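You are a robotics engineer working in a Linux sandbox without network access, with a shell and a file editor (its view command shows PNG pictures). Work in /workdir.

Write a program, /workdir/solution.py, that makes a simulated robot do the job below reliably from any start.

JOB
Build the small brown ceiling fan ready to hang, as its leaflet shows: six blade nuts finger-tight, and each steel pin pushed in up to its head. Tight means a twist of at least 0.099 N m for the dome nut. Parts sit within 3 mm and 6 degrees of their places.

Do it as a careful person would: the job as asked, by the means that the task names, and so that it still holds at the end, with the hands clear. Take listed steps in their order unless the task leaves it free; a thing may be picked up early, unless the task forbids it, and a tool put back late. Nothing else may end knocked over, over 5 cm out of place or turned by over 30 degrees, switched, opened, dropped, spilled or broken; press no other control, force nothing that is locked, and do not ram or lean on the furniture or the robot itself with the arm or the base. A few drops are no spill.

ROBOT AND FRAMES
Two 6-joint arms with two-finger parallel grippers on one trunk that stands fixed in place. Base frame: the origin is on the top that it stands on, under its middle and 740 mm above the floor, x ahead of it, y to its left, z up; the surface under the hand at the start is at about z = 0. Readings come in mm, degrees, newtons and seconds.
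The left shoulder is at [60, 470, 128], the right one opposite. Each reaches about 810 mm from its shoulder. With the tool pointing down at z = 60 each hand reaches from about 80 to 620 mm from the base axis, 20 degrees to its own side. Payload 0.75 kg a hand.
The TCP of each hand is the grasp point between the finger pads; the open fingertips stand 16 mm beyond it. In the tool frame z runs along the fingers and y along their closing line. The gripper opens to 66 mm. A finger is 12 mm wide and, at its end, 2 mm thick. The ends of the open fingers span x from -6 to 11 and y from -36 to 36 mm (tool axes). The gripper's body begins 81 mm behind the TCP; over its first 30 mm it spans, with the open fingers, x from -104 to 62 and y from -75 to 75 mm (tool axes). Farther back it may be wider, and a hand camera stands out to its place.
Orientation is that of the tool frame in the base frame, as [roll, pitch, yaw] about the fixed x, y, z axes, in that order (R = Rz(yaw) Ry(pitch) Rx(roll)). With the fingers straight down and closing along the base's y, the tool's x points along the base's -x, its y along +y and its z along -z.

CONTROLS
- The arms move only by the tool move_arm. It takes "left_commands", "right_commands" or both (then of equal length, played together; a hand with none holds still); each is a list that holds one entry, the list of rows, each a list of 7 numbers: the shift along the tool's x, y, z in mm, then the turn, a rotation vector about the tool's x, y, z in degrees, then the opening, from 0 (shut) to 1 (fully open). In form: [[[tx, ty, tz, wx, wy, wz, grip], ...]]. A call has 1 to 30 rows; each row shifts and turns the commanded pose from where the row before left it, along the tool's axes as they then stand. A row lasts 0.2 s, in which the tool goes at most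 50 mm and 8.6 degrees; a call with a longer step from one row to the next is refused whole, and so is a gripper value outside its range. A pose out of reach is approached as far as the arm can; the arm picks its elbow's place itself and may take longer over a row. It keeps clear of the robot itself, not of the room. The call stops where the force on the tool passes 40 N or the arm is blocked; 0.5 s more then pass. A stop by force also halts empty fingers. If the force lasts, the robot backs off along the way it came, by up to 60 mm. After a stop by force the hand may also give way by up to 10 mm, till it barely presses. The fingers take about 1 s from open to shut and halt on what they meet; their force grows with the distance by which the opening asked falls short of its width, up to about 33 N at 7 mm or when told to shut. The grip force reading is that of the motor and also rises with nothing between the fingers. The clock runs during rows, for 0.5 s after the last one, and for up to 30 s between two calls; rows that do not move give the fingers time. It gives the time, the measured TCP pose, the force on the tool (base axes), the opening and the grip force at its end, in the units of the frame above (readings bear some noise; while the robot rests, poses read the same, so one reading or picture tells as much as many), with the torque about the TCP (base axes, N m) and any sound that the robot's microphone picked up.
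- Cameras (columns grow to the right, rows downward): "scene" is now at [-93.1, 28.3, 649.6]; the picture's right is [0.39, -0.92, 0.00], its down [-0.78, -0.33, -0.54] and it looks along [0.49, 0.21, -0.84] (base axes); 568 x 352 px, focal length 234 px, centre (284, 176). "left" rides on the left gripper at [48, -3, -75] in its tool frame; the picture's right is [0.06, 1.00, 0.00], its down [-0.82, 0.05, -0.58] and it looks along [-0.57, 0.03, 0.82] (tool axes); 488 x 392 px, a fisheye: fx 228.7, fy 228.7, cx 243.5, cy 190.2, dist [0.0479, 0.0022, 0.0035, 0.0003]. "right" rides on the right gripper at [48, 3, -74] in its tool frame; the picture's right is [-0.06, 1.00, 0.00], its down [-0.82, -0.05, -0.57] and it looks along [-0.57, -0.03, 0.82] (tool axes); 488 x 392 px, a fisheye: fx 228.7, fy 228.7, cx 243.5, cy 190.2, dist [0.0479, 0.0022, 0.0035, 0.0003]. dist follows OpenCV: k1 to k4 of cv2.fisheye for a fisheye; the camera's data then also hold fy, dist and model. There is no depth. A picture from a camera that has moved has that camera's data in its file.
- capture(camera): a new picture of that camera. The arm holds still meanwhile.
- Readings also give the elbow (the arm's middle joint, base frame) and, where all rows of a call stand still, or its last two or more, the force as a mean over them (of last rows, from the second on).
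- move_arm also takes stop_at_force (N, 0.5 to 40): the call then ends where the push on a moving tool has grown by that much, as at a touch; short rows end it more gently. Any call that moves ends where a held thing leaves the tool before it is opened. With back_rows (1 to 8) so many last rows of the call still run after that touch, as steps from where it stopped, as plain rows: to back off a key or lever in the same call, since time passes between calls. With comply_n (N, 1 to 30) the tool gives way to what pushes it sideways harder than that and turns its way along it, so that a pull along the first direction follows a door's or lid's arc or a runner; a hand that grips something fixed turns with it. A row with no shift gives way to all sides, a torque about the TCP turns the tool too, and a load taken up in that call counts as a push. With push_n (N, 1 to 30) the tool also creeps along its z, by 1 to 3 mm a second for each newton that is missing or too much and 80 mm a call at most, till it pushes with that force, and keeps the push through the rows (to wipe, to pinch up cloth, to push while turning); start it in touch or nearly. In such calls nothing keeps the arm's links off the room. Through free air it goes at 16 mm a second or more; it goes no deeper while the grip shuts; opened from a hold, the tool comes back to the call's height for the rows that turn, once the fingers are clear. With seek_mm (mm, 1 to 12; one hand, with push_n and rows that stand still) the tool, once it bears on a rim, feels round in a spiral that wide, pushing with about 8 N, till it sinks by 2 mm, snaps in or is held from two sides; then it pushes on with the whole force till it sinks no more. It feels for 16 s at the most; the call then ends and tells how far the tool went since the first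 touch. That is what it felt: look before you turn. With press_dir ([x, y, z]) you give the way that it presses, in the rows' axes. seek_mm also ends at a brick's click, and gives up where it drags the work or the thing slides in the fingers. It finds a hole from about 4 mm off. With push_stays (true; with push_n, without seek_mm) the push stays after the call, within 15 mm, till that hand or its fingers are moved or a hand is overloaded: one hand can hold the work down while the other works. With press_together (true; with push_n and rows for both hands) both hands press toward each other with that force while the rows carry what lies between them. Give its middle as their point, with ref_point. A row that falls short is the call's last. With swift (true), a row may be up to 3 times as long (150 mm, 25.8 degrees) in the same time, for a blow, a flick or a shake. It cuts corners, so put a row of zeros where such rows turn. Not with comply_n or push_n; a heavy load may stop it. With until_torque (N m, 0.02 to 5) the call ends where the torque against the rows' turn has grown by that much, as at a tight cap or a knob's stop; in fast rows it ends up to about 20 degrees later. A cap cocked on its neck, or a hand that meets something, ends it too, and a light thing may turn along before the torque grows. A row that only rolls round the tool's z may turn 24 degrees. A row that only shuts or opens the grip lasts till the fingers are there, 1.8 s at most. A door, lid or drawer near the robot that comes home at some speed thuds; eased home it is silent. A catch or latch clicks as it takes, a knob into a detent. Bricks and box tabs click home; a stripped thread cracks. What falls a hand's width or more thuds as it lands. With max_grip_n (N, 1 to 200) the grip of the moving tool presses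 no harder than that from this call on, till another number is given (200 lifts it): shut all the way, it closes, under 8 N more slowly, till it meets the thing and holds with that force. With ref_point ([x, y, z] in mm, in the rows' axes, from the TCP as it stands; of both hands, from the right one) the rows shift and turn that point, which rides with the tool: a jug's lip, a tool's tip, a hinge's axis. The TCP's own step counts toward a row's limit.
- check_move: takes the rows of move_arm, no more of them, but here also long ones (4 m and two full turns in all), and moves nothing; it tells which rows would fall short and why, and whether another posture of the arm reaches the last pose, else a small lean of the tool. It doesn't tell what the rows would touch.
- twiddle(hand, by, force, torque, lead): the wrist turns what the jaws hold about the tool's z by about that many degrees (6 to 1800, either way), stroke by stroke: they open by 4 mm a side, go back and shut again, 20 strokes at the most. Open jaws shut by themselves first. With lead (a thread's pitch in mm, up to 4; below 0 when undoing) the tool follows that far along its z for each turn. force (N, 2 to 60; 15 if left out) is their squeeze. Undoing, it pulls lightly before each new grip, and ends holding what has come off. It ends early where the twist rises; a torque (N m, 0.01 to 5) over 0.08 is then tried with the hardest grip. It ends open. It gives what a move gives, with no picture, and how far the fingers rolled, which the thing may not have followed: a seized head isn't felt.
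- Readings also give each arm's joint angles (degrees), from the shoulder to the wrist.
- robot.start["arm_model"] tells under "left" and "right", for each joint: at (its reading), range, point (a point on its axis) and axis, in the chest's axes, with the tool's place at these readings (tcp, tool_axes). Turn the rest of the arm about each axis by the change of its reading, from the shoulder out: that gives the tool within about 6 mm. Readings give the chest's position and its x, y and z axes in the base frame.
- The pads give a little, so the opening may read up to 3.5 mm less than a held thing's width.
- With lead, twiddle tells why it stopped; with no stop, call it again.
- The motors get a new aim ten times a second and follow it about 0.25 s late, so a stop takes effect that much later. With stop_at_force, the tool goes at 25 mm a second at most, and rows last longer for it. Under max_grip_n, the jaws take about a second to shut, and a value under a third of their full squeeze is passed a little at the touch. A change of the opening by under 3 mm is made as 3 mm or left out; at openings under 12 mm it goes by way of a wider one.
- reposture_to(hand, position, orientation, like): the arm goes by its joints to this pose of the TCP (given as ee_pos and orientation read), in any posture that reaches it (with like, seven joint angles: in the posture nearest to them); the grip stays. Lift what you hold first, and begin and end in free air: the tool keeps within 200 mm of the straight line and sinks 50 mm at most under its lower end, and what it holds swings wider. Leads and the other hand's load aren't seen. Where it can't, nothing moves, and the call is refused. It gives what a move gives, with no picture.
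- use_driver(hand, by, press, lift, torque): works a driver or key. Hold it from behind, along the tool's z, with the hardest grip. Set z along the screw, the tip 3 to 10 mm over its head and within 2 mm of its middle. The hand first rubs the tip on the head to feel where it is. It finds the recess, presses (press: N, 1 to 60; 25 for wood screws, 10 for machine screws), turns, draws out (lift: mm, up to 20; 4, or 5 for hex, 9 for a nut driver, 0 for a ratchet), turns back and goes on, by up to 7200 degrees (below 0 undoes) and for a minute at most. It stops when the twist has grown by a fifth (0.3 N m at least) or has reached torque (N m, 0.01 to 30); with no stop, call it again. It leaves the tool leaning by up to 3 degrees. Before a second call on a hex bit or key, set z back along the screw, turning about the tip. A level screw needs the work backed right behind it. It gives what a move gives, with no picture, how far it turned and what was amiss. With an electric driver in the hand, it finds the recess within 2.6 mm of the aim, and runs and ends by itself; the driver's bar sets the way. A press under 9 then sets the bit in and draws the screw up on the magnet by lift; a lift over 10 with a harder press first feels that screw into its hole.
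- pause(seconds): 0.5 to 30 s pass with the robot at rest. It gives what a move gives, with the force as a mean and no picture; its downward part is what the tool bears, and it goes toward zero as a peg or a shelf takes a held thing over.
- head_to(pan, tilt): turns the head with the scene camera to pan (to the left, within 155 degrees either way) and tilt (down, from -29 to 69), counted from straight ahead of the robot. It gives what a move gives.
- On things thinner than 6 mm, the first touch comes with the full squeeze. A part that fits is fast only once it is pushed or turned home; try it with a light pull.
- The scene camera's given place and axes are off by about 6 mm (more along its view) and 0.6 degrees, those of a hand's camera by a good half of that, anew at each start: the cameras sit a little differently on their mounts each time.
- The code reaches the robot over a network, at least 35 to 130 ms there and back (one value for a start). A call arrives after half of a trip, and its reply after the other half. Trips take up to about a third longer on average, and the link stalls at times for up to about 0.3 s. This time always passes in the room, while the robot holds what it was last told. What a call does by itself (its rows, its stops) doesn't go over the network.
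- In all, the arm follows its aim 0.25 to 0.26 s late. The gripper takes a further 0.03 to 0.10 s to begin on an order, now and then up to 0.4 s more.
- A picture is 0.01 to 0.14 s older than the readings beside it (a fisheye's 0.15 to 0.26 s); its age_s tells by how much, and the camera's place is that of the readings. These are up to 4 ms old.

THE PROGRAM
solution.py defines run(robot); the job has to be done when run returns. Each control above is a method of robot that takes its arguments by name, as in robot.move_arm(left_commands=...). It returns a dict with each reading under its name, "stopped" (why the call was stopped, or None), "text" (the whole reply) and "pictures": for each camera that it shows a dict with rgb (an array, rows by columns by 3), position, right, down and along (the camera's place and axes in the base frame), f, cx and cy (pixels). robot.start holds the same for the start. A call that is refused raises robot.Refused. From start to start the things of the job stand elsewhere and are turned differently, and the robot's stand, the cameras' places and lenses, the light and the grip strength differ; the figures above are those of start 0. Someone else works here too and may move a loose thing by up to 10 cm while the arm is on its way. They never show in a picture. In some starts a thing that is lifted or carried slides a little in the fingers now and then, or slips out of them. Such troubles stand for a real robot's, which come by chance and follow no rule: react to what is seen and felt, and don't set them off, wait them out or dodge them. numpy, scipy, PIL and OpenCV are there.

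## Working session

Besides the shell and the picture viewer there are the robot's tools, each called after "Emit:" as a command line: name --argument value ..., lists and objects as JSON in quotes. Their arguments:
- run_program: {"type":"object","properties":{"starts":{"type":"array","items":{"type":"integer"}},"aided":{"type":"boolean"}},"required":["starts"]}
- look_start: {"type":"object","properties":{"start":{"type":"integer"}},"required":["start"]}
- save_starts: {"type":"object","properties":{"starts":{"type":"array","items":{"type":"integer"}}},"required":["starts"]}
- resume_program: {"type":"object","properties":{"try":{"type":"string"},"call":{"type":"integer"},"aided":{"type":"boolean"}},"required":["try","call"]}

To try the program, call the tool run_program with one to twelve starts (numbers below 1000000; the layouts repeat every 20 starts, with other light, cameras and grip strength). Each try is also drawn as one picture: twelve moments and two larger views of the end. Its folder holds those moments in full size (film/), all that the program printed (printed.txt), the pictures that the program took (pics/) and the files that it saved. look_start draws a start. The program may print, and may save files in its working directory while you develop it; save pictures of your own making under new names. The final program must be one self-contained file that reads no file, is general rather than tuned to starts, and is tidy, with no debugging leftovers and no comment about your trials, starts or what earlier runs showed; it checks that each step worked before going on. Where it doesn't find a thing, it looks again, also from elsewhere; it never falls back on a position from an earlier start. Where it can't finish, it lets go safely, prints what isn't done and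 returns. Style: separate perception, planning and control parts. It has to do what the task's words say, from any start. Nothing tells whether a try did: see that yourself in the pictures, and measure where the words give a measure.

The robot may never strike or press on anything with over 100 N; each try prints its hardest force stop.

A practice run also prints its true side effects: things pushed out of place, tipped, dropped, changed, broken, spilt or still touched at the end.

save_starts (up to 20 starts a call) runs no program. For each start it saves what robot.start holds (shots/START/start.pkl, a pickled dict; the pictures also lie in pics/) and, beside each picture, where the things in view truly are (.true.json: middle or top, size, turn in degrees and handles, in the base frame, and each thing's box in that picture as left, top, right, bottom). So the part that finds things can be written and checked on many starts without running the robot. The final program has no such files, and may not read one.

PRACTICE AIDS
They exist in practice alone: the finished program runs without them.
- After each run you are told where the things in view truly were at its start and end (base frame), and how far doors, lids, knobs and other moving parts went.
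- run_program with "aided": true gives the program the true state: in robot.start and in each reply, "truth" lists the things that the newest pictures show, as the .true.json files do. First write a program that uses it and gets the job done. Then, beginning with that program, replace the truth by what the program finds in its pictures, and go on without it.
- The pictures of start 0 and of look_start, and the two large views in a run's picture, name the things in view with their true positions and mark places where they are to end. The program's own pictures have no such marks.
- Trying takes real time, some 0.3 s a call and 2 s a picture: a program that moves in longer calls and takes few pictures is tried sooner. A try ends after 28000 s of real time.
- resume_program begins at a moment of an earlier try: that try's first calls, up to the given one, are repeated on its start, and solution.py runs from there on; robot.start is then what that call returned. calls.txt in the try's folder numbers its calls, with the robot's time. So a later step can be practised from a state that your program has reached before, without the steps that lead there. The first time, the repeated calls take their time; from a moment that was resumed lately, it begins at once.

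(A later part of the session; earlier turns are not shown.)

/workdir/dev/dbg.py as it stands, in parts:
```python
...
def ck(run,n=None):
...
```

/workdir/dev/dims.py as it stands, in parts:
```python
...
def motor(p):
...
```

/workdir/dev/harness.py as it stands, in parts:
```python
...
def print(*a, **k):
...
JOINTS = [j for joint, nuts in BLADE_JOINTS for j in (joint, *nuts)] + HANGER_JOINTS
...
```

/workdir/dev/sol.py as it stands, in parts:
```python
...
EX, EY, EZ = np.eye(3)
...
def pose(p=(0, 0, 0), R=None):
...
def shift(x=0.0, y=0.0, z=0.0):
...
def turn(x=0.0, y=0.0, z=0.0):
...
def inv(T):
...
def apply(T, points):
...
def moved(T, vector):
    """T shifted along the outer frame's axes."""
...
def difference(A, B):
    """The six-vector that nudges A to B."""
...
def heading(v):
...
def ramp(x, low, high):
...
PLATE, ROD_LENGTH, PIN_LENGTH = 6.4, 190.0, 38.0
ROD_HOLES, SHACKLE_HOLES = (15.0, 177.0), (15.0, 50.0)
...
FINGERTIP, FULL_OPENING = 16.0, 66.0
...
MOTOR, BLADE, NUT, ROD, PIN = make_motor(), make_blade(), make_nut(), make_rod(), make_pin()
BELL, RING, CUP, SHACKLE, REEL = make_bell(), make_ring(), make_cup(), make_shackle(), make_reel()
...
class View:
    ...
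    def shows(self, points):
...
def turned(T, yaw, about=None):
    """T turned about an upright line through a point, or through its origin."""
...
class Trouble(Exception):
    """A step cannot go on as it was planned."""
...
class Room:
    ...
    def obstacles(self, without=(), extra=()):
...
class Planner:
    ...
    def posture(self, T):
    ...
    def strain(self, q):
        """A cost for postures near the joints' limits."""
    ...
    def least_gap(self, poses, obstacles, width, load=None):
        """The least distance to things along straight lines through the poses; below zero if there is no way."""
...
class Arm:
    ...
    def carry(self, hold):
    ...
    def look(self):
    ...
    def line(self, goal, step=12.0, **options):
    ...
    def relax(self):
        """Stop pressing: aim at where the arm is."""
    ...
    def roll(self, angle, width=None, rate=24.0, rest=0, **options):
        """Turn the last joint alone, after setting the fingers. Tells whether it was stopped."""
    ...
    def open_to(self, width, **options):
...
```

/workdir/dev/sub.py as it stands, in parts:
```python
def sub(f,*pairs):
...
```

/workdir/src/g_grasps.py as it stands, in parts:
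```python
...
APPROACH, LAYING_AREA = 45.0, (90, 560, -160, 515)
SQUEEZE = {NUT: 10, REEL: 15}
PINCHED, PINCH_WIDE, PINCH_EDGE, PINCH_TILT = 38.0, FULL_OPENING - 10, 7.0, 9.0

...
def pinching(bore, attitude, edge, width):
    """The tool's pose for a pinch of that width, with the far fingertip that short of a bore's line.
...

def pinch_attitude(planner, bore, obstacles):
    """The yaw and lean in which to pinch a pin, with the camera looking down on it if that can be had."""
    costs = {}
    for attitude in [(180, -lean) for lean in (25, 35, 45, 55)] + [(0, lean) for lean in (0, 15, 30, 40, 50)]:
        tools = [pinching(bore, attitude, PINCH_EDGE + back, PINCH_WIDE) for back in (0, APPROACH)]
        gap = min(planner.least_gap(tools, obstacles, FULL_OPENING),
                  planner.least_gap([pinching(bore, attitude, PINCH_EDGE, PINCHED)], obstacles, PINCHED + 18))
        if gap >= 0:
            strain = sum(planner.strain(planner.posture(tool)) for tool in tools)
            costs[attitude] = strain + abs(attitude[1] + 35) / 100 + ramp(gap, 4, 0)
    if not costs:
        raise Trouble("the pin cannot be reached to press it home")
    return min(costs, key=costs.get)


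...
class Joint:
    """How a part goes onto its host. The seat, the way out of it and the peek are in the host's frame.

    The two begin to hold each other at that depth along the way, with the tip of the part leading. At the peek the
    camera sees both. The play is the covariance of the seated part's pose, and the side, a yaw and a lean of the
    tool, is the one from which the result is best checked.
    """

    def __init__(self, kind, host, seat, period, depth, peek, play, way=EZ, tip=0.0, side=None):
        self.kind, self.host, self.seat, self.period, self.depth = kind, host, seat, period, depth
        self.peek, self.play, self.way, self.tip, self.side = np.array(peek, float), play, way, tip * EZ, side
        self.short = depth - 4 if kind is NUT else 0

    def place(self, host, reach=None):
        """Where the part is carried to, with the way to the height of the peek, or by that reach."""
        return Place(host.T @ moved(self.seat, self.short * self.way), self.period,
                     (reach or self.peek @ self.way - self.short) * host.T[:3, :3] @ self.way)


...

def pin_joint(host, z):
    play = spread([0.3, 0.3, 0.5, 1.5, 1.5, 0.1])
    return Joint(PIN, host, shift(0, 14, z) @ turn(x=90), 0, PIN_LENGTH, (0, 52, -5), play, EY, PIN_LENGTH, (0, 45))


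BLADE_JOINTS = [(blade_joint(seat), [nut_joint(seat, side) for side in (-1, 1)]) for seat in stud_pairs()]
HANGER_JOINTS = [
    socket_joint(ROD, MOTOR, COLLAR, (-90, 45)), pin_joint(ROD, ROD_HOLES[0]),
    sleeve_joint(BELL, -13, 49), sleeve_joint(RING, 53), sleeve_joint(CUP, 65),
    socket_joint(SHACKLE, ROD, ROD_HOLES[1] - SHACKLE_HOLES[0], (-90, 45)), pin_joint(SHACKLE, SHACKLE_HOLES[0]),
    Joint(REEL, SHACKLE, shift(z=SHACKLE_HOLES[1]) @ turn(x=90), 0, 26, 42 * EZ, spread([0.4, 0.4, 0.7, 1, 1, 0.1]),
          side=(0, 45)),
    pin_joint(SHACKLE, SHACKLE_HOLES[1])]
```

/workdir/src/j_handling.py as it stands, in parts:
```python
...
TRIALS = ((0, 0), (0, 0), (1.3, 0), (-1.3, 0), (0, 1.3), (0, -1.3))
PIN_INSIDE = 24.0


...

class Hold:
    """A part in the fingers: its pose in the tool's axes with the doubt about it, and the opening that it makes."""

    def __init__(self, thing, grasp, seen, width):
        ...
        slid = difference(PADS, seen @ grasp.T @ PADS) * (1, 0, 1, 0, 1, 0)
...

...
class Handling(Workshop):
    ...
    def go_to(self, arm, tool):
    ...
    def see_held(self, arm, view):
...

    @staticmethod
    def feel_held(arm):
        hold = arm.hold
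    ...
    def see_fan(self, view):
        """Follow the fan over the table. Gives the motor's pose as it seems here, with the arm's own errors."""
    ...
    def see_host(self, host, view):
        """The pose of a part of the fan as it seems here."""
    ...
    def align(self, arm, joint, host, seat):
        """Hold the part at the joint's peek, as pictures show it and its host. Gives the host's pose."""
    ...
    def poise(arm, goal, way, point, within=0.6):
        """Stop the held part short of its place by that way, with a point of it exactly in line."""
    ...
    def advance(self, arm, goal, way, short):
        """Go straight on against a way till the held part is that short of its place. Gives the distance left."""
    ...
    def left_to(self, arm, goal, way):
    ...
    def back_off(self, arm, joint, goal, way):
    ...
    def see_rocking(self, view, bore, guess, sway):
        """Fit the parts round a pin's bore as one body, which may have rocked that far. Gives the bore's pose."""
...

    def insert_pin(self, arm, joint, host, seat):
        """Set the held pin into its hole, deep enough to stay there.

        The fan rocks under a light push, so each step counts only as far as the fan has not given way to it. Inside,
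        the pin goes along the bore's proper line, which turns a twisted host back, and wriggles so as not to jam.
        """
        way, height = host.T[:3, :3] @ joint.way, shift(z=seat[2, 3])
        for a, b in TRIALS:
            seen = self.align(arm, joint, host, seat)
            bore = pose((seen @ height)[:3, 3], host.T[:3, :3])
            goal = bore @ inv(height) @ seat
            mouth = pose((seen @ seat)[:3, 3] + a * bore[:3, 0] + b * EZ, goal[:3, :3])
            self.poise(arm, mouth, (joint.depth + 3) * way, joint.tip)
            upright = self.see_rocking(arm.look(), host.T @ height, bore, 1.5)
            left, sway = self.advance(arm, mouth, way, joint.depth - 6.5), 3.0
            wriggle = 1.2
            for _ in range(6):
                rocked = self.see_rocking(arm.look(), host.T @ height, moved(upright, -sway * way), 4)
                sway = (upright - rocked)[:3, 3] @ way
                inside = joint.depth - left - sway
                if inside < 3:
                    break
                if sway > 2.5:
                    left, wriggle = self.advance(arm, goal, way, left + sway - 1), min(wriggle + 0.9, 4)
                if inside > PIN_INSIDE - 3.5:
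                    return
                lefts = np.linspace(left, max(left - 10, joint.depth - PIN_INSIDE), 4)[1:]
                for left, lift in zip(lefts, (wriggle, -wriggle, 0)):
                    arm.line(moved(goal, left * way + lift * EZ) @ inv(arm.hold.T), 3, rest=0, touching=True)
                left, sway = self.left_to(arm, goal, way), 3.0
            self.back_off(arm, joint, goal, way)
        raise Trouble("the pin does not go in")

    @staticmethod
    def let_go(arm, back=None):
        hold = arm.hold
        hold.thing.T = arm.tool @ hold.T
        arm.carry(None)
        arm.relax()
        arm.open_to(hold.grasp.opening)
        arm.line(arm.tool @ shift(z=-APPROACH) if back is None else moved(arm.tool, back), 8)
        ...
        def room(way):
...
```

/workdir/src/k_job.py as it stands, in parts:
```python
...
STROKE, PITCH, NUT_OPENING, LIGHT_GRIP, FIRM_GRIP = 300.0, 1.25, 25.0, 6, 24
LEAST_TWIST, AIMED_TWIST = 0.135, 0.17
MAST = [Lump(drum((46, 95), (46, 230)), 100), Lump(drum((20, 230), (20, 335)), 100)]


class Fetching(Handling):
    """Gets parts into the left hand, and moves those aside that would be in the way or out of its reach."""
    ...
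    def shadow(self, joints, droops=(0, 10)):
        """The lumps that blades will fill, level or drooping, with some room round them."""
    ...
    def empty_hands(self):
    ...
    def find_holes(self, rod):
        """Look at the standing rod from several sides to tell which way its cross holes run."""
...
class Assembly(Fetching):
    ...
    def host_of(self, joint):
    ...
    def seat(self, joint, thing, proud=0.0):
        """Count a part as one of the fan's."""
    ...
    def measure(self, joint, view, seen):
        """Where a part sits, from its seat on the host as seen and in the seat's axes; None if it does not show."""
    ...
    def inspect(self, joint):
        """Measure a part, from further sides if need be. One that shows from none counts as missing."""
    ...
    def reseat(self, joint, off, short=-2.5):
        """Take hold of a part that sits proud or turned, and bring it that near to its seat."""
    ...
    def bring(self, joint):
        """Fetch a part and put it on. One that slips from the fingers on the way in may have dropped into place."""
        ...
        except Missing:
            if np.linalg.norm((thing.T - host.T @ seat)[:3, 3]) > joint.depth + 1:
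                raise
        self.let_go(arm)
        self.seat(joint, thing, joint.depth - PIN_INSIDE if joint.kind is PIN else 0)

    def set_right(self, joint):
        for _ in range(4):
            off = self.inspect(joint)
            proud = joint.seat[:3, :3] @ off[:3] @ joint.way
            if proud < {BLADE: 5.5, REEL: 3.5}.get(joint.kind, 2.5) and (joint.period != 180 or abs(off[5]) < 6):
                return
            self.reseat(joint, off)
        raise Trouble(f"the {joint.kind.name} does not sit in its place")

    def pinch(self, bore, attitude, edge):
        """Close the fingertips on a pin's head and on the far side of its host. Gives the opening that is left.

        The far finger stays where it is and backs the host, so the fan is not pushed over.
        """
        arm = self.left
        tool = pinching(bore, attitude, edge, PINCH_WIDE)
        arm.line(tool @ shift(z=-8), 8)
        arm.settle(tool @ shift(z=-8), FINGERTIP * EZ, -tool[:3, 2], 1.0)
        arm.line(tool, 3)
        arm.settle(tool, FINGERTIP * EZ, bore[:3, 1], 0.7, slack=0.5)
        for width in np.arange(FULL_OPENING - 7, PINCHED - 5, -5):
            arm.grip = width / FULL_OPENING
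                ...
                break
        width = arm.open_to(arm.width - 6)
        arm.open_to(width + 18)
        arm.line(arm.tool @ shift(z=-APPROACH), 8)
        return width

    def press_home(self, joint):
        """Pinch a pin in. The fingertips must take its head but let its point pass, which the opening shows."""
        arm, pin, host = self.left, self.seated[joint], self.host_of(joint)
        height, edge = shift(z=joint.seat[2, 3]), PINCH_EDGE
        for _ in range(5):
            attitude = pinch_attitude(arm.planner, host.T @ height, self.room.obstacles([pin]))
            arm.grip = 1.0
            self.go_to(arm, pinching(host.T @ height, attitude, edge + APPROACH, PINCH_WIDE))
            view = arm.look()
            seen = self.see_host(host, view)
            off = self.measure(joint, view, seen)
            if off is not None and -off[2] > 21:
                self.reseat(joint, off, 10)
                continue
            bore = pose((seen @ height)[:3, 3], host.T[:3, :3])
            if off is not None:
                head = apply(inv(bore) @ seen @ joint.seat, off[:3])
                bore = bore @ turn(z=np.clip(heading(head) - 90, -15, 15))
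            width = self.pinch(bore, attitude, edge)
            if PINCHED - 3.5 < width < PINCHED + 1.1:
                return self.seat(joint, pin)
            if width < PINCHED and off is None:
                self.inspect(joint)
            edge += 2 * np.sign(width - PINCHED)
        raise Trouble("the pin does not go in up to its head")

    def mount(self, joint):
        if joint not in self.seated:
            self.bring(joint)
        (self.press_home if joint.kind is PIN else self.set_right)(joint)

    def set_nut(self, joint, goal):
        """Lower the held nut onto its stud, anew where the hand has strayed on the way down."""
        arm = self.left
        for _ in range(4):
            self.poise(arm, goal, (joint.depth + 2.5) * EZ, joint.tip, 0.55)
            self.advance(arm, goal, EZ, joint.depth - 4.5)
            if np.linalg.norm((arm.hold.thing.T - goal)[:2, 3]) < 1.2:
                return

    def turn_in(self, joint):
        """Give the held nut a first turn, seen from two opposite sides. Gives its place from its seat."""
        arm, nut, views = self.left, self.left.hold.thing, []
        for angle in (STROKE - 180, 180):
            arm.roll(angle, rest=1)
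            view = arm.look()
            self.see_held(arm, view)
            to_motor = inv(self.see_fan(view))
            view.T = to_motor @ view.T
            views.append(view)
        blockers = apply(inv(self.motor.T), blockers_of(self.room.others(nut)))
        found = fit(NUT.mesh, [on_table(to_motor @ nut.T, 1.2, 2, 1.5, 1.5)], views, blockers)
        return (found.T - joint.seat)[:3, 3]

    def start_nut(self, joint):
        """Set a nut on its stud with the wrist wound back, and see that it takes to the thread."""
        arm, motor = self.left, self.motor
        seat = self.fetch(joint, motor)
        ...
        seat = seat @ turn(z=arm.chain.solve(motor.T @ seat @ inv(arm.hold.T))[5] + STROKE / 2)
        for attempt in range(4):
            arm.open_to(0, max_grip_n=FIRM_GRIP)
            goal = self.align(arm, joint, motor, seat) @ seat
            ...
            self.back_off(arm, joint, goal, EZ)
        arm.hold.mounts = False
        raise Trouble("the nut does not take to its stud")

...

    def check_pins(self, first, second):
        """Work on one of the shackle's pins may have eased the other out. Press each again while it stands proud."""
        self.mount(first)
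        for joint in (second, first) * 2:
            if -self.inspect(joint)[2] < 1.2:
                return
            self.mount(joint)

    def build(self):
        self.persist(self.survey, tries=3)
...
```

```bash
cd /workdir && cp -r src /tmp/src_031 && cat > /tmp/e.py <<'EOF'
exec(open('dev/sub.py').read())
sub('src/g_grasps.py',
 ("PINCHED, PINCH_WIDE, PINCH_EDGE, PINCH_TILT = 38.0, FULL_OPENING - 10, 7.0, 9.0", "PINCHED, PINCH_WIDE, PINCH_EDGE, PINCH_TILT = 38.0, FULL_OPENING - 10, 5.5, 9.0"),
 (("def pinch_attitude(", "        tools = [pinching(bore, attitude, PINCH_EDGE + back"),
'''def pinch_attitude(planner, bore, lean, obstacles):
    """The yaw and lean in which to pinch a pin: near the wanted lean, with the camera on the upper side if need be."""
    costs, leans = {}, (0, 5, 10, 20, 35, 45, 55, 65, 72)
    for attitude in [(180, -angle) for angle in leans] + [(0, angle) for angle in leans]:
'''),
 ("strain + abs(attitude[1] + 35) / 100 + ramp(gap, 4, 0)", "strain + abs(abs(attitude[1]) - lean) / 20 + (attitude[0] == 0) / 2 + ramp(gap, 4, 0)"),
 ("""    camera sees both. The play is the covariance of the seated part's pose, and the side, a yaw and a lean of the
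    tool, is the one from which the result is best checked.
""", """    camera sees both. The play is the covariance of the seated part's pose, and the side, a yaw and a lean of the
    tool, is the one from which the result is best checked. A pin is best pinched with the tool at that lean, at which
    the far finger meets no corner of the host that would twist it.
"""),
 ("way=EZ, tip=0.0, side=None):", "way=EZ, tip=0.0, side=None, lean=0):"),
 ("        self.short = depth - 4 if kind is NUT else 0", "        self.short, self.lean = depth - 4 if kind is NUT else 0, lean"),
 ("def pin_joint(host, z):", "def pin_joint(host, z, lean):"),
 ("    return Joint(PIN, host, shift(0, 14, z) @ turn(x=90), 0, PIN_LENGTH, (0, 52, -5), play, EY, PIN_LENGTH, (0, 45))",
  "    seat = shift(0, 14, z) @ turn(x=90)\n    return Joint(PIN, host, seat, 0, PIN_LENGTH, (0, 52, -5), play, EY, PIN_LENGTH, (0, 45), lean)"),
 ("pin_joint(ROD, ROD_HOLES[0])", "pin_joint(ROD, ROD_HOLES[0], 45)"),
 ("(-90, 45)), pin_joint(SHACKLE, SHACKLE_HOLES[0]),", "(-90, 45)),\n    pin_joint(SHACKLE, SHACKLE_HOLES[0], 72),"),
 ("pin_joint(SHACKLE, SHACKLE_HOLES[1])", "pin_joint(SHACKLE, SHACKLE_HOLES[1], 0)"),
)
sub('src/j_handling.py',
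 ("PIN_INSIDE = 24.0\n", """PIN_INSIDE, PIN_DROOP = 24.0, 0.8
MOUTH_PROBES = ((0, 1.7), (0, -1.5), (-1.8, 0.6), (1.8, 0.6), (0, 3.2))
BORE_PROBES = ((-1.8, 0), (1.8, 0), (0, 1.8), (0, -1.8), (-3.2, 0), (3.2, 0))
"""),
 ("class Hold:\n", '''class Jammed(Trouble):
    """A pin does not pass, so the holes may be out of line."""


class Hold:
'''),
 (("    def insert_pin(self", "    @staticmethod\n    def let_go"),
'''    def insert_pin(self, arm, joint, host, seat):
        """Set the held pin into its hole, deep enough to stay there."""
        way, height = host.T[:3, :3] @ joint.way, shift(z=seat[2, 3])
        for _ in range(3):
            seen = self.align(arm, joint, host, seat)
            if abs(difference(host.T, seen)[5]) > 14:
                break
            bore = pose((seen @ height)[:3, 3], host.T[:3, :3])
            goal = moved(bore @ inv(height) @ seat, PIN_DROOP * EZ)
            mouth = pose((seen @ seat)[:3, 3] + PIN_DROOP * EZ, goal[:3, :3])
            self.poise(arm, mouth, (joint.depth + 3) * way, joint.tip)
            upright = self.see_rocking(arm.look(), host.T @ height, bore, 1.5)
            if self.feed_pin(arm, host.T @ height, upright, mouth, goal):
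                return
            self.back_off(arm, joint, goal, way)
        raise Jammed("the pin does not go in")

    def feed_pin(self, arm, bore, upright, mouth, goal):
        """Work the held pin in at the mouth, then along the bore's proper line, which turns a twisted host back.

        The fan rocks under a light push, so each step counts only as far as the fan has not given way to it. The pin
        wriggles so as not to jam, and where it makes no headway it probes beside its line. Tells whether it got in.
        """
        across, way = bore[:3, 0], bore[:3, 1]
        probes, aside, deepest, wriggle = {False: list(MOUTH_PROBES), True: list(BORE_PROBES)}, np.zeros(3), 2.0, 1.2

        def go(line, left, lift=0.0, rest=0):
            arm.line(moved(line, aside + left * way + lift * EZ) @ inv(arm.hold.T), 3, rest=rest, touching=True)

        self.advance(arm, mouth, way, PIN_LENGTH - 6.5)
        for _ in range(16):
            left = self.left_to(arm, goal, way)
            rocked = self.see_rocking(arm.look(), bore, moved(upright, -3 * way), 4)
            sway = max((upright - rocked)[:3, 3] @ way, 0)
            inside = PIN_LENGTH - left - sway
            entered = bool(inside > 3.5)
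            if sway > 2.5:
                left = self.advance(arm, goal, way, left + sway - 1)
                wriggle = min(wriggle + 0.9 * entered, 4)
            if inside > PIN_INSIDE - 3.5:
                return True
            if inside > deepest + 1.5:
                aside = aside * (1, 1, 1) if deepest > 3.5 else aside * EZ
                lefts = np.linspace(left, max(left - 10, PIN_LENGTH - PIN_INSIDE), 4)[1:]
                for step, lift in zip(lefts, (wriggle, -wriggle, 0)):
                    go(goal, step, lift, rest=lift == 0)
                deepest = inside
            elif probes[entered]:
                a, b = probes[entered].pop(0)
                aside = a * across + b * EZ
                go(goal if entered else mouth, PIN_LENGTH - inside + 1.5, rest=1)
                go(goal if entered else mouth, PIN_LENGTH - inside - 6.5, rest=1)
            else:
                break
        return False

'''))
sub('src/j_handling.py', ("                aside = aside * (1, 1, 1) if deepest > 3.5 else aside * EZ\n", ""), ("rest=lift == 0)", "rest=int(lift == 0))"))
sub('src/k_job.py',
 ("LEAST_TWIST, AIMED_TWIST = 0.135, 0.17\n", "LEAST_TWIST, AIMED_TWIST, SWING = 0.135, 0.17, 5.0\n"),
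 ("""            if np.linalg.norm((thing.T - host.T @ seat)[:3, 3]) > joint.depth + 1:
                raise
""", """            if np.linalg.norm((thing.T - host.T @ seat)[:3, 3]) > joint.depth + 1:
                raise
        except Jammed:
            self.line_up_holes(host)
            raise
"""),
 (("    def set_right(self, joint):", "    def pinch(self"),
'''    def set_right(self, joint):
        """See that a part is down on its seat and, where its turn matters, square."""
        for attempt in range(4):
            off = self.inspect(joint)
            proud = joint.seat[:3, :3] @ off[:3] @ joint.way
            twist = abs(off[5]) if joint.period == 180 else 0
            if proud < {ROD: 2.5, SHACKLE: 2.5, REEL: 3.5}.get(joint.kind, 5.5) + 0.5 * attempt and twist < 4 + attempt:
                return self.seat(joint, self.seated[joint])
            self.reseat(joint, off)
        raise Trouble(f"the {joint.kind.name} does not sit in its place")

    def line_up_holes(self, host):
        """Lay the pin aside, and set right the parts that it has to pass."""
        self.empty_hands()
        if host.kind is ROD:
            self.find_holes(host)
            host.T = host.T @ turn(z=180 * (host.T[:3, 0] @ self.motor.T[:3, 0] < 0))
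        for joint in [joint for joint in self.seated if joint.kind in (host.kind, REEL)]:
            self.set_right(joint)

'''),
 (("    def pinch(self", "        arm = self.left\n        tool = pinching"),
'''    def pinch(self, bore, attitude, edge, turning):
        """Close the fingertips on a pin's head and on the far side of its host. Gives the opening that is left.

        The far finger stays where it is and backs the host, so the fan is not pushed over. A good hold is then turned
        by that angle, with a swing to either side that leaves the pinned parts in the middle of their play.
        """
'''),
 ("""        width = arm.open_to(arm.width - 6)
        arm.open_to(width + 18)
""", """        width, held = arm.open_to(arm.width - 6), arm.tool
        for swing in (SWING, -SWING, 0) if is_home(width) else ():
            arm.line(turned(held, turning + swing, bore[:3, 3]), 3, touching=True)
        arm.open_to(width + 18)
"""),
 (("    def press_home(self, joint):", "    def turn_in(self, joint):"),
'''    def press_home(self, joint):
        """Pinch a pin till it is seen to be in, with its host square. Tells whether it needed any pinch.

        The fingertips must take its head but let its point pass, which the opening shows.
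        """
        arm, pin, host = self.left, self.seated[joint], self.host_of(joint)
        height, edge, pinched, recoil = shift(z=joint.seat[2, 3]), PINCH_EDGE, False, 0.0
        for attempt in range(7):
            attitude = pinch_attitude(arm.planner, host.T @ height, joint.lean, self.room.obstacles([pin]))
            arm.grip = 1.0
            self.go_to(arm, pinching(host.T @ height, attitude, edge + APPROACH, PINCH_WIDE))
            view = arm.look()
            seen = self.see_host(host, view)
            off = self.measure(joint, view, seen)
            twist = difference(host.T, seen)[5] if host.kind is SHACKLE else 0
            if (pinched if off is None else -off[2] < 1.4 + 0.2 * attempt) and abs(twist) < 3 + 0.4 * attempt:
                self.seat(joint, pin)
                return attempt > 0
            if off is not None and -off[2] > 21:
                self.reseat(joint, off, 10)
                continue
            bore, skew = pose((seen @ height)[:3, 3], host.T[:3, :3]), twist
            if off is not None:
                skew = np.clip(heading(apply(inv(bore) @ seen @ joint.seat, off[:3])) - 90, -15, 15)
            recoil += 0.7 * twist * pinched
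            width = self.pinch(bore @ turn(z=skew), attitude, edge, -skew - recoil)
            pinched = is_home(width)
            if pinched:
                self.seat(joint, pin)
            elif width < PINCHED and off is None:
                self.inspect(joint)
            edge += 1.5 * np.sign(width - PINCHED) * (not pinched)
        raise Trouble("the pin does not go in up to its head")

    def mount(self, joint):
        if joint not in self.seated:
            self.bring(joint)
        return (self.press_home if joint.kind is PIN else self.set_right)(joint)

    def set_nut(self, joint, goal):
        """Lower the held nut onto its stud. Tells whether the hand has kept its line on the way down."""
        arm = self.left
        self.poise(arm, goal, (joint.depth + 2.5) * EZ, joint.tip, 0.55)
        self.advance(arm, goal, EZ, joint.depth - 4.5)
        return np.linalg.norm((arm.hold.thing.T - goal)[:2, 3]) < 1.4

'''),
 (('        """Give the held nut a first turn', "        blockers = apply(inv(self.motor.T)"),
'''        """Give the held nut a first turn, seen from two opposite sides. Gives its place from its seat.

        A nut that is cocked on its stud drags the motor round; then the turn ends early and gives None.
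        """
        arm, nut, views = self.left, self.left.hold.thing, []
        for angle in (STROKE - 180, 180):
            before = self.motor.T
            arm.roll(angle, rest=1)
            view = arm.look()
            self.see_held(arm, view)
            to_motor = inv(self.see_fan(view))
            if abs(difference(before, self.motor.T)[5]) > 2.5:
                return None
            view.T = to_motor @ view.T
            views.append(view)
'''),
 (("        for attempt in range(4):\n            arm.open_to(0, max_grip_n=FIRM_GRIP)", "        arm.hold.mounts = False\n        raise Trouble(\"the nut does not take"),
'''        for attempt in range(6):
            arm.open_to(0, max_grip_n=FIRM_GRIP)
            goal = self.align(arm, joint, motor, seat) @ seat
            if self.set_nut(joint, goal):
                wound, off = arm.q[5], self.turn_in(joint)
                limits = (1.3 + 0.1 * attempt, joint.depth - 0.8 + 0.12 * attempt)
                if off is not None and np.linalg.norm(off[:2]) < limits[0] and off[2] < limits[1]:
                    arm.carry(None)
                    self.seat(joint, nut, joint.depth - 3)
                    return arm.relax()
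                arm.roll(wound - 15 - arm.q[5])
            self.back_off(arm, joint, goal, EZ)
'''),
 (("    def check_pins(self", "    def build(self):"),
'''    def check_pins(self, first, second):
        """Work on one of the shackle's pins may ease the other out. See to them in turn till one needs nothing."""
        for joint in (first, second) * 2:
            if not self.mount(joint):
                return

'''),
 ("class Fetching(Handling):", '''def is_home(width):
    """Whether the opening of a pinch is that of a host with a pin's head against it."""
    return PINCHED - 3.5 < width < PINCHED + 1.1


class Fetching(Handling):'''),
)
EOF
python /tmp/e.py; export OPENBLAS_NUM_THREADS=1; cat > /tmp/t.py <<'EOF'
exec(open('dev/dbg.py').read())
for n,j in ((229,15),(320,17),(501,15),(76,10)):
    job=ck('031_start38',n); arm=job.left; joint=JOINTS[j]; host=job.host_of(joint)
    bore=host.T@shift(z=joint.seat[2,3]); obstacles=job.room.obstacles([job.seated.get(joint)],job.shadow([b for b,_ in BLADE_JOINTS],[0])); planner=arm.planner
    att=pinch_attitude(planner,bore,joint.lean,obstacles)
    print(n,j,att)
    for attitude in [att,(180,-55),(180,-65),(180,-72),(180,-5),(180,-10)]:
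        tools = [pinching(bore, attitude, PINCH_EDGE + back, PINCH_WIDE) for back in (0, APPROACH)]+[turned(pinching(bore, attitude, PINCH_EDGE, PINCHED),a,bore[:3,3]) for a in (-20,20)]
        qs=[planner.posture(t) for t in tools]
        if qs[0] is None: print('  ',attitude,'no'); continue
        gap = planner.least_gap(tools[:2], obstacles, FULL_OPENING), planner.least_gap([pinching(bore, attitude, PINCH_EDGE, PINCHED)], obstacles, PINCHED + 18), planner.least_gap([pinching(bore, attitude, PINCH_EDGE, PINCHED)], obstacles, PINCHED+2)
        print('  ',attitude,np.round(gap,1),[None if q is None else round(planner.strain(q),2) for q in qs],qs[0].round())
EOF
python /tmp/t.py
```

```text
229 15 (180, -72)
   (180, -72) [2.9 6.4 1.1] [0.0, 0.0, 0.04, 0.0] [-76. -13. 119.  77.  63.  80.]
   (180, -55) [ 2.2  6.1 -1.5] [0.0, 0.0, 0.0, 0.0] [-71. -13. 108.  53.  62. 100.]
   (180, -65) [ 2.5  6.1 -0.1] [0.0, 0.0, 0.02, 0.0] [-74. -13. 115.  67.  61.  88.]
   (180, -72) [2.9 6.4 1.1] [0.0, 0.0, 0.04, 0.0] [-76. -13. 119.  77.  63.  80.]
   (180, -5) [-0.3  3.6 -3.7] [0.0, 0.13, 0.22, 0.0] [-47.   4.  71.  -3.  94. 135.]
   (180, -10) [-0.3  3.6 -3.7] [0.0, 0.02, 0.21, 0.0] [-49.   1.  75.   1.  89. 134.]
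320 17 (180, -10)
   (180, -10) [ 3.2  6.8 -0.3] [0.01, 0.26, 0.22, 0.04] [-49.   3.  65.   1.  97. 134.]
   (180, -55) [ 2.9  6.4 -0.7] [0.0, 0.0, 0.0, 0.0] [-71. -14. 102.  50.  65. 106.]
   (180, -65) [ 2.9  6.4 -0.7] [0.0, 0.0, 0.0, 0.0] [-74. -14. 109.  64.  64.  95.]
   (180, -72) [ 3.2  6.4 -0.3] [0.0, 0.0, 0.01, 0.0] [-76. -14. 114.  74.  64.  87.]
   (180, -5) [ 3.2  6.8 -0.3] [0.07, 0.6, 0.34, 0.09] [-47.   6.  61.  -4. 102. 135.]
   (180, -10) [ 3.2  6.8 -0.3] [0.01, 0.26, 0.22, 0.04] [-49.   3.  65.   1.  97. 134.]
501 15 (180, -72)
   (180, -72) [2.9 6.4 1.1] [0.0, 0.0, 0.04, 0.0] [-76. -13. 119.  77.  63.  80.]
   (180, -55) [ 2.2  6.1 -1.5] [0.0, 0.0, 0.0, 0.0] [-71. -13. 108.  53.  62. 100.]
   (180, -65) [ 2.5  6.1 -0.1] [0.0, 0.0, 0.02, 0.0] [-74. -13. 115.  67.  61.  88.]
   (180, -72) [2.9 6.4 1.1] [0.0, 0.0, 0.04, 0.0] [-76. -13. 119.  77.  63.  80.]
   (180, -5) [-2.1 -1.7 -3.7] [0.0, 0.12, 0.22, 0.0] [-47.   4.  72.  -3.  94. 135.]
   (180, -10) [-2.  -1.7 -3.7] [0.0, 0.02, 0.21, 0.0] [-49.   1.  75.   1.  89. 134.]
76 10 (180, -45)
   (180, -45) [4.4 8.3 0.4] [0.0, 0.0, 0.47, 0.0] [-66.  -3. 125.  56.  43.  82.]
   (180, -55) [4.6 8.6 0.7] [0.03, 0.03, 0.56, 0.0] [-71.  -1. 129.  74.  47.  64.]
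   (180, -65) [ -9.8 -10.9 -10.9] [0.1, 0.11, 0.48, 0.0] [-74.   2. 133.  88.  54.  49.]
   (180, -72) [-10.5 -12.3 -12.3] [0.15, 0.18, 0.61, 0.0] [-76.   6. 135.  96.  61.  41.]
   (180, -5) [-11.5 -15.3 -15.3] [0.0, 0.0, 0.37, 0.0] [-47.   4. 102.  -4.  63. 137.]
   (180, -10) [-10.2 -14.2 -14.2] [0.0, 0.0, 0.3, 0.0] [-49.   2. 105.   1.  58. 133.]
```

```bash
cd /workdir; ls; ls src dev tools; wc -l src/*.py; cat tools/build.sh; cat /tmp/x.py; cat dev/x_full.py
```

```text
dbg_048.jpg
dbg_078.jpg
dbg_204.jpg
dbg_333.jpg
dev
pics
runs
shots
solution.py
src
start0
tools
view
dev:
V0.pkl
V2.pkl
V3.pkl
V8.pkl
W0.pkl
W3.pkl
W8.pkl
ba.py
ba1.py
ba1b.py
ba2.py
colors.py
d2.py
dbg.py
dims.py
fing.py
harness.py
kfit.py
kin.py
lib0.py
plot.py
sol.py
sub.py
t_aim.py
t_cal.py
t_dry.py
t_fall.py
t_fing.py
t_found.py
t_lag.py
t_lag2.py
t_lag3.py
t_lag4.py
t_lag5.py
t_pin.py
t_plan.py
t_plan2.py
t_rep.py
t_scene.py
t_sh.py
t_survey.py
tracks0.pkl
tracks2.pkl
tracks3.pkl
tracks8.pkl
why.py
x1.py
x2.py
x3.py
x_full.py
x_lag.py
x_nut.py
x_split.py
x_survey.py

src:
a_geometry.py
b_parts.py
c_vision.py
d_chain.py
e_scene.py
f_planning.py
g_grasps.py
h_control.py
i_survey.py
j_handling.py
k_job.py

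tools:
build.sh
crop.py
dbg.sh
mont.py
pi.py
pm.py
rect.py
tr.py
tw.py
watch.sh
zoom.py
   234 src/a_geometry.py
   180 src/b_parts.py
   328 src/c_vision.py
   189 src/d_chain.py
   198 src/e_scene.py
   176 src/f_planning.py
   274 src/g_grasps.py
   210 src/h_control.py
   191 src/i_survey.py
   341 src/j_handling.py
   568 src/k_job.py
  2889 total
#!/bin/bash
# build.sh [extra files]: concatenates src/*.py (+extras) into solution.py ; also dev/sol.py without extras
cd /workdir; cat src/*.py > dev/sol.py; cat src/*.py "$@" > solution.py

LIMIT = 1400
DROPS = {38: [], 39: [], 42: [], 43: []}
_exp_full = experiment
def experiment(R, job):
    n = int(_os.getcwd().split('start')[-1])
    if n in DROPS: return _exp_full(R, job)
    job = Assembly(R); job.survey(); job.choose_berth(); checkpoint(job, 'surveyed')
    job.open_joints = []
    for joint, nuts in BLADE_JOINTS:
        for nut in nuts:
            job.persist(job.start_nut, nut, tries=4)
            job.sight_nut(nut); truth(job, 'nut', 60)
            job.left.line(moved(job.left.tool, APPROACH * EZ), 9)
            checkpoint(job, 'started')
    job.finish(); print('FINISHED'); truth(job, None, 60)

LIMIT = 3300
DROPS = {}
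def _inject(job, drops):
    take0 = Assembly.take
    def take(self, arm, thing, stance):
        take0(self, arm, thing, stance)
        if not thing.fitted and thing.kind in drops and stance.grasp.mounts:
            drops.remove(thing.kind)
            tilt = {NUT: 35, SHACKLE: 35, CUP: 35, REEL: 0, PIN: 0, ROD: 0}.get(thing.kind, 0)
            for t in (tilt, -tilt, 0):
                goal = moved(arm.tool @ turn(y=t), (-22 * (thing.kind is ROD), 0, 12 * (t != 0)))
                q = arm.planner.posture(goal)
                if q is not None and arm.planner.gap(q, self.room.obstacles([thing]), arm.width, arm.hold.skin) > 0: break
            arm.line(goal, touching=True); arm.open_to(arm.width + 14); self.robot.pause(seconds=1.5)
            print('DROPPED', thing.kind.name); raise Trouble('dropped on purpose')
    Assembly.take = take
def experiment(R, job):
    n = int(_os.getcwd().split('start')[-1])
    job = Assembly(R)
    if n not in DROPS:
        survey0 = Assembly.choose_berth
        Assembly.choose_berth = lambda s: (survey0(s), checkpoint(s, 'surveyed'))
        job.build()
    else:
        job.survey(); job.choose_berth(); checkpoint(job, 'surveyed')
        drops = list(DROPS[n]); _inject(job, drops)
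        if NUT in drops:
            for joint, nuts in BLADE_JOINTS[:2]: job.fix_blade(joint, nuts)
        else:
            job.open_joints = []
            for joint in HANGER_JOINTS: job.persist(job.mount, joint, tries=5)
            job.persist(job.check_pins, HANGER_JOINTS[-3], HANGER_JOINTS[-1], tries=3)
    job.finish(); print('FINISHED'); truth(job, None, 60)
```

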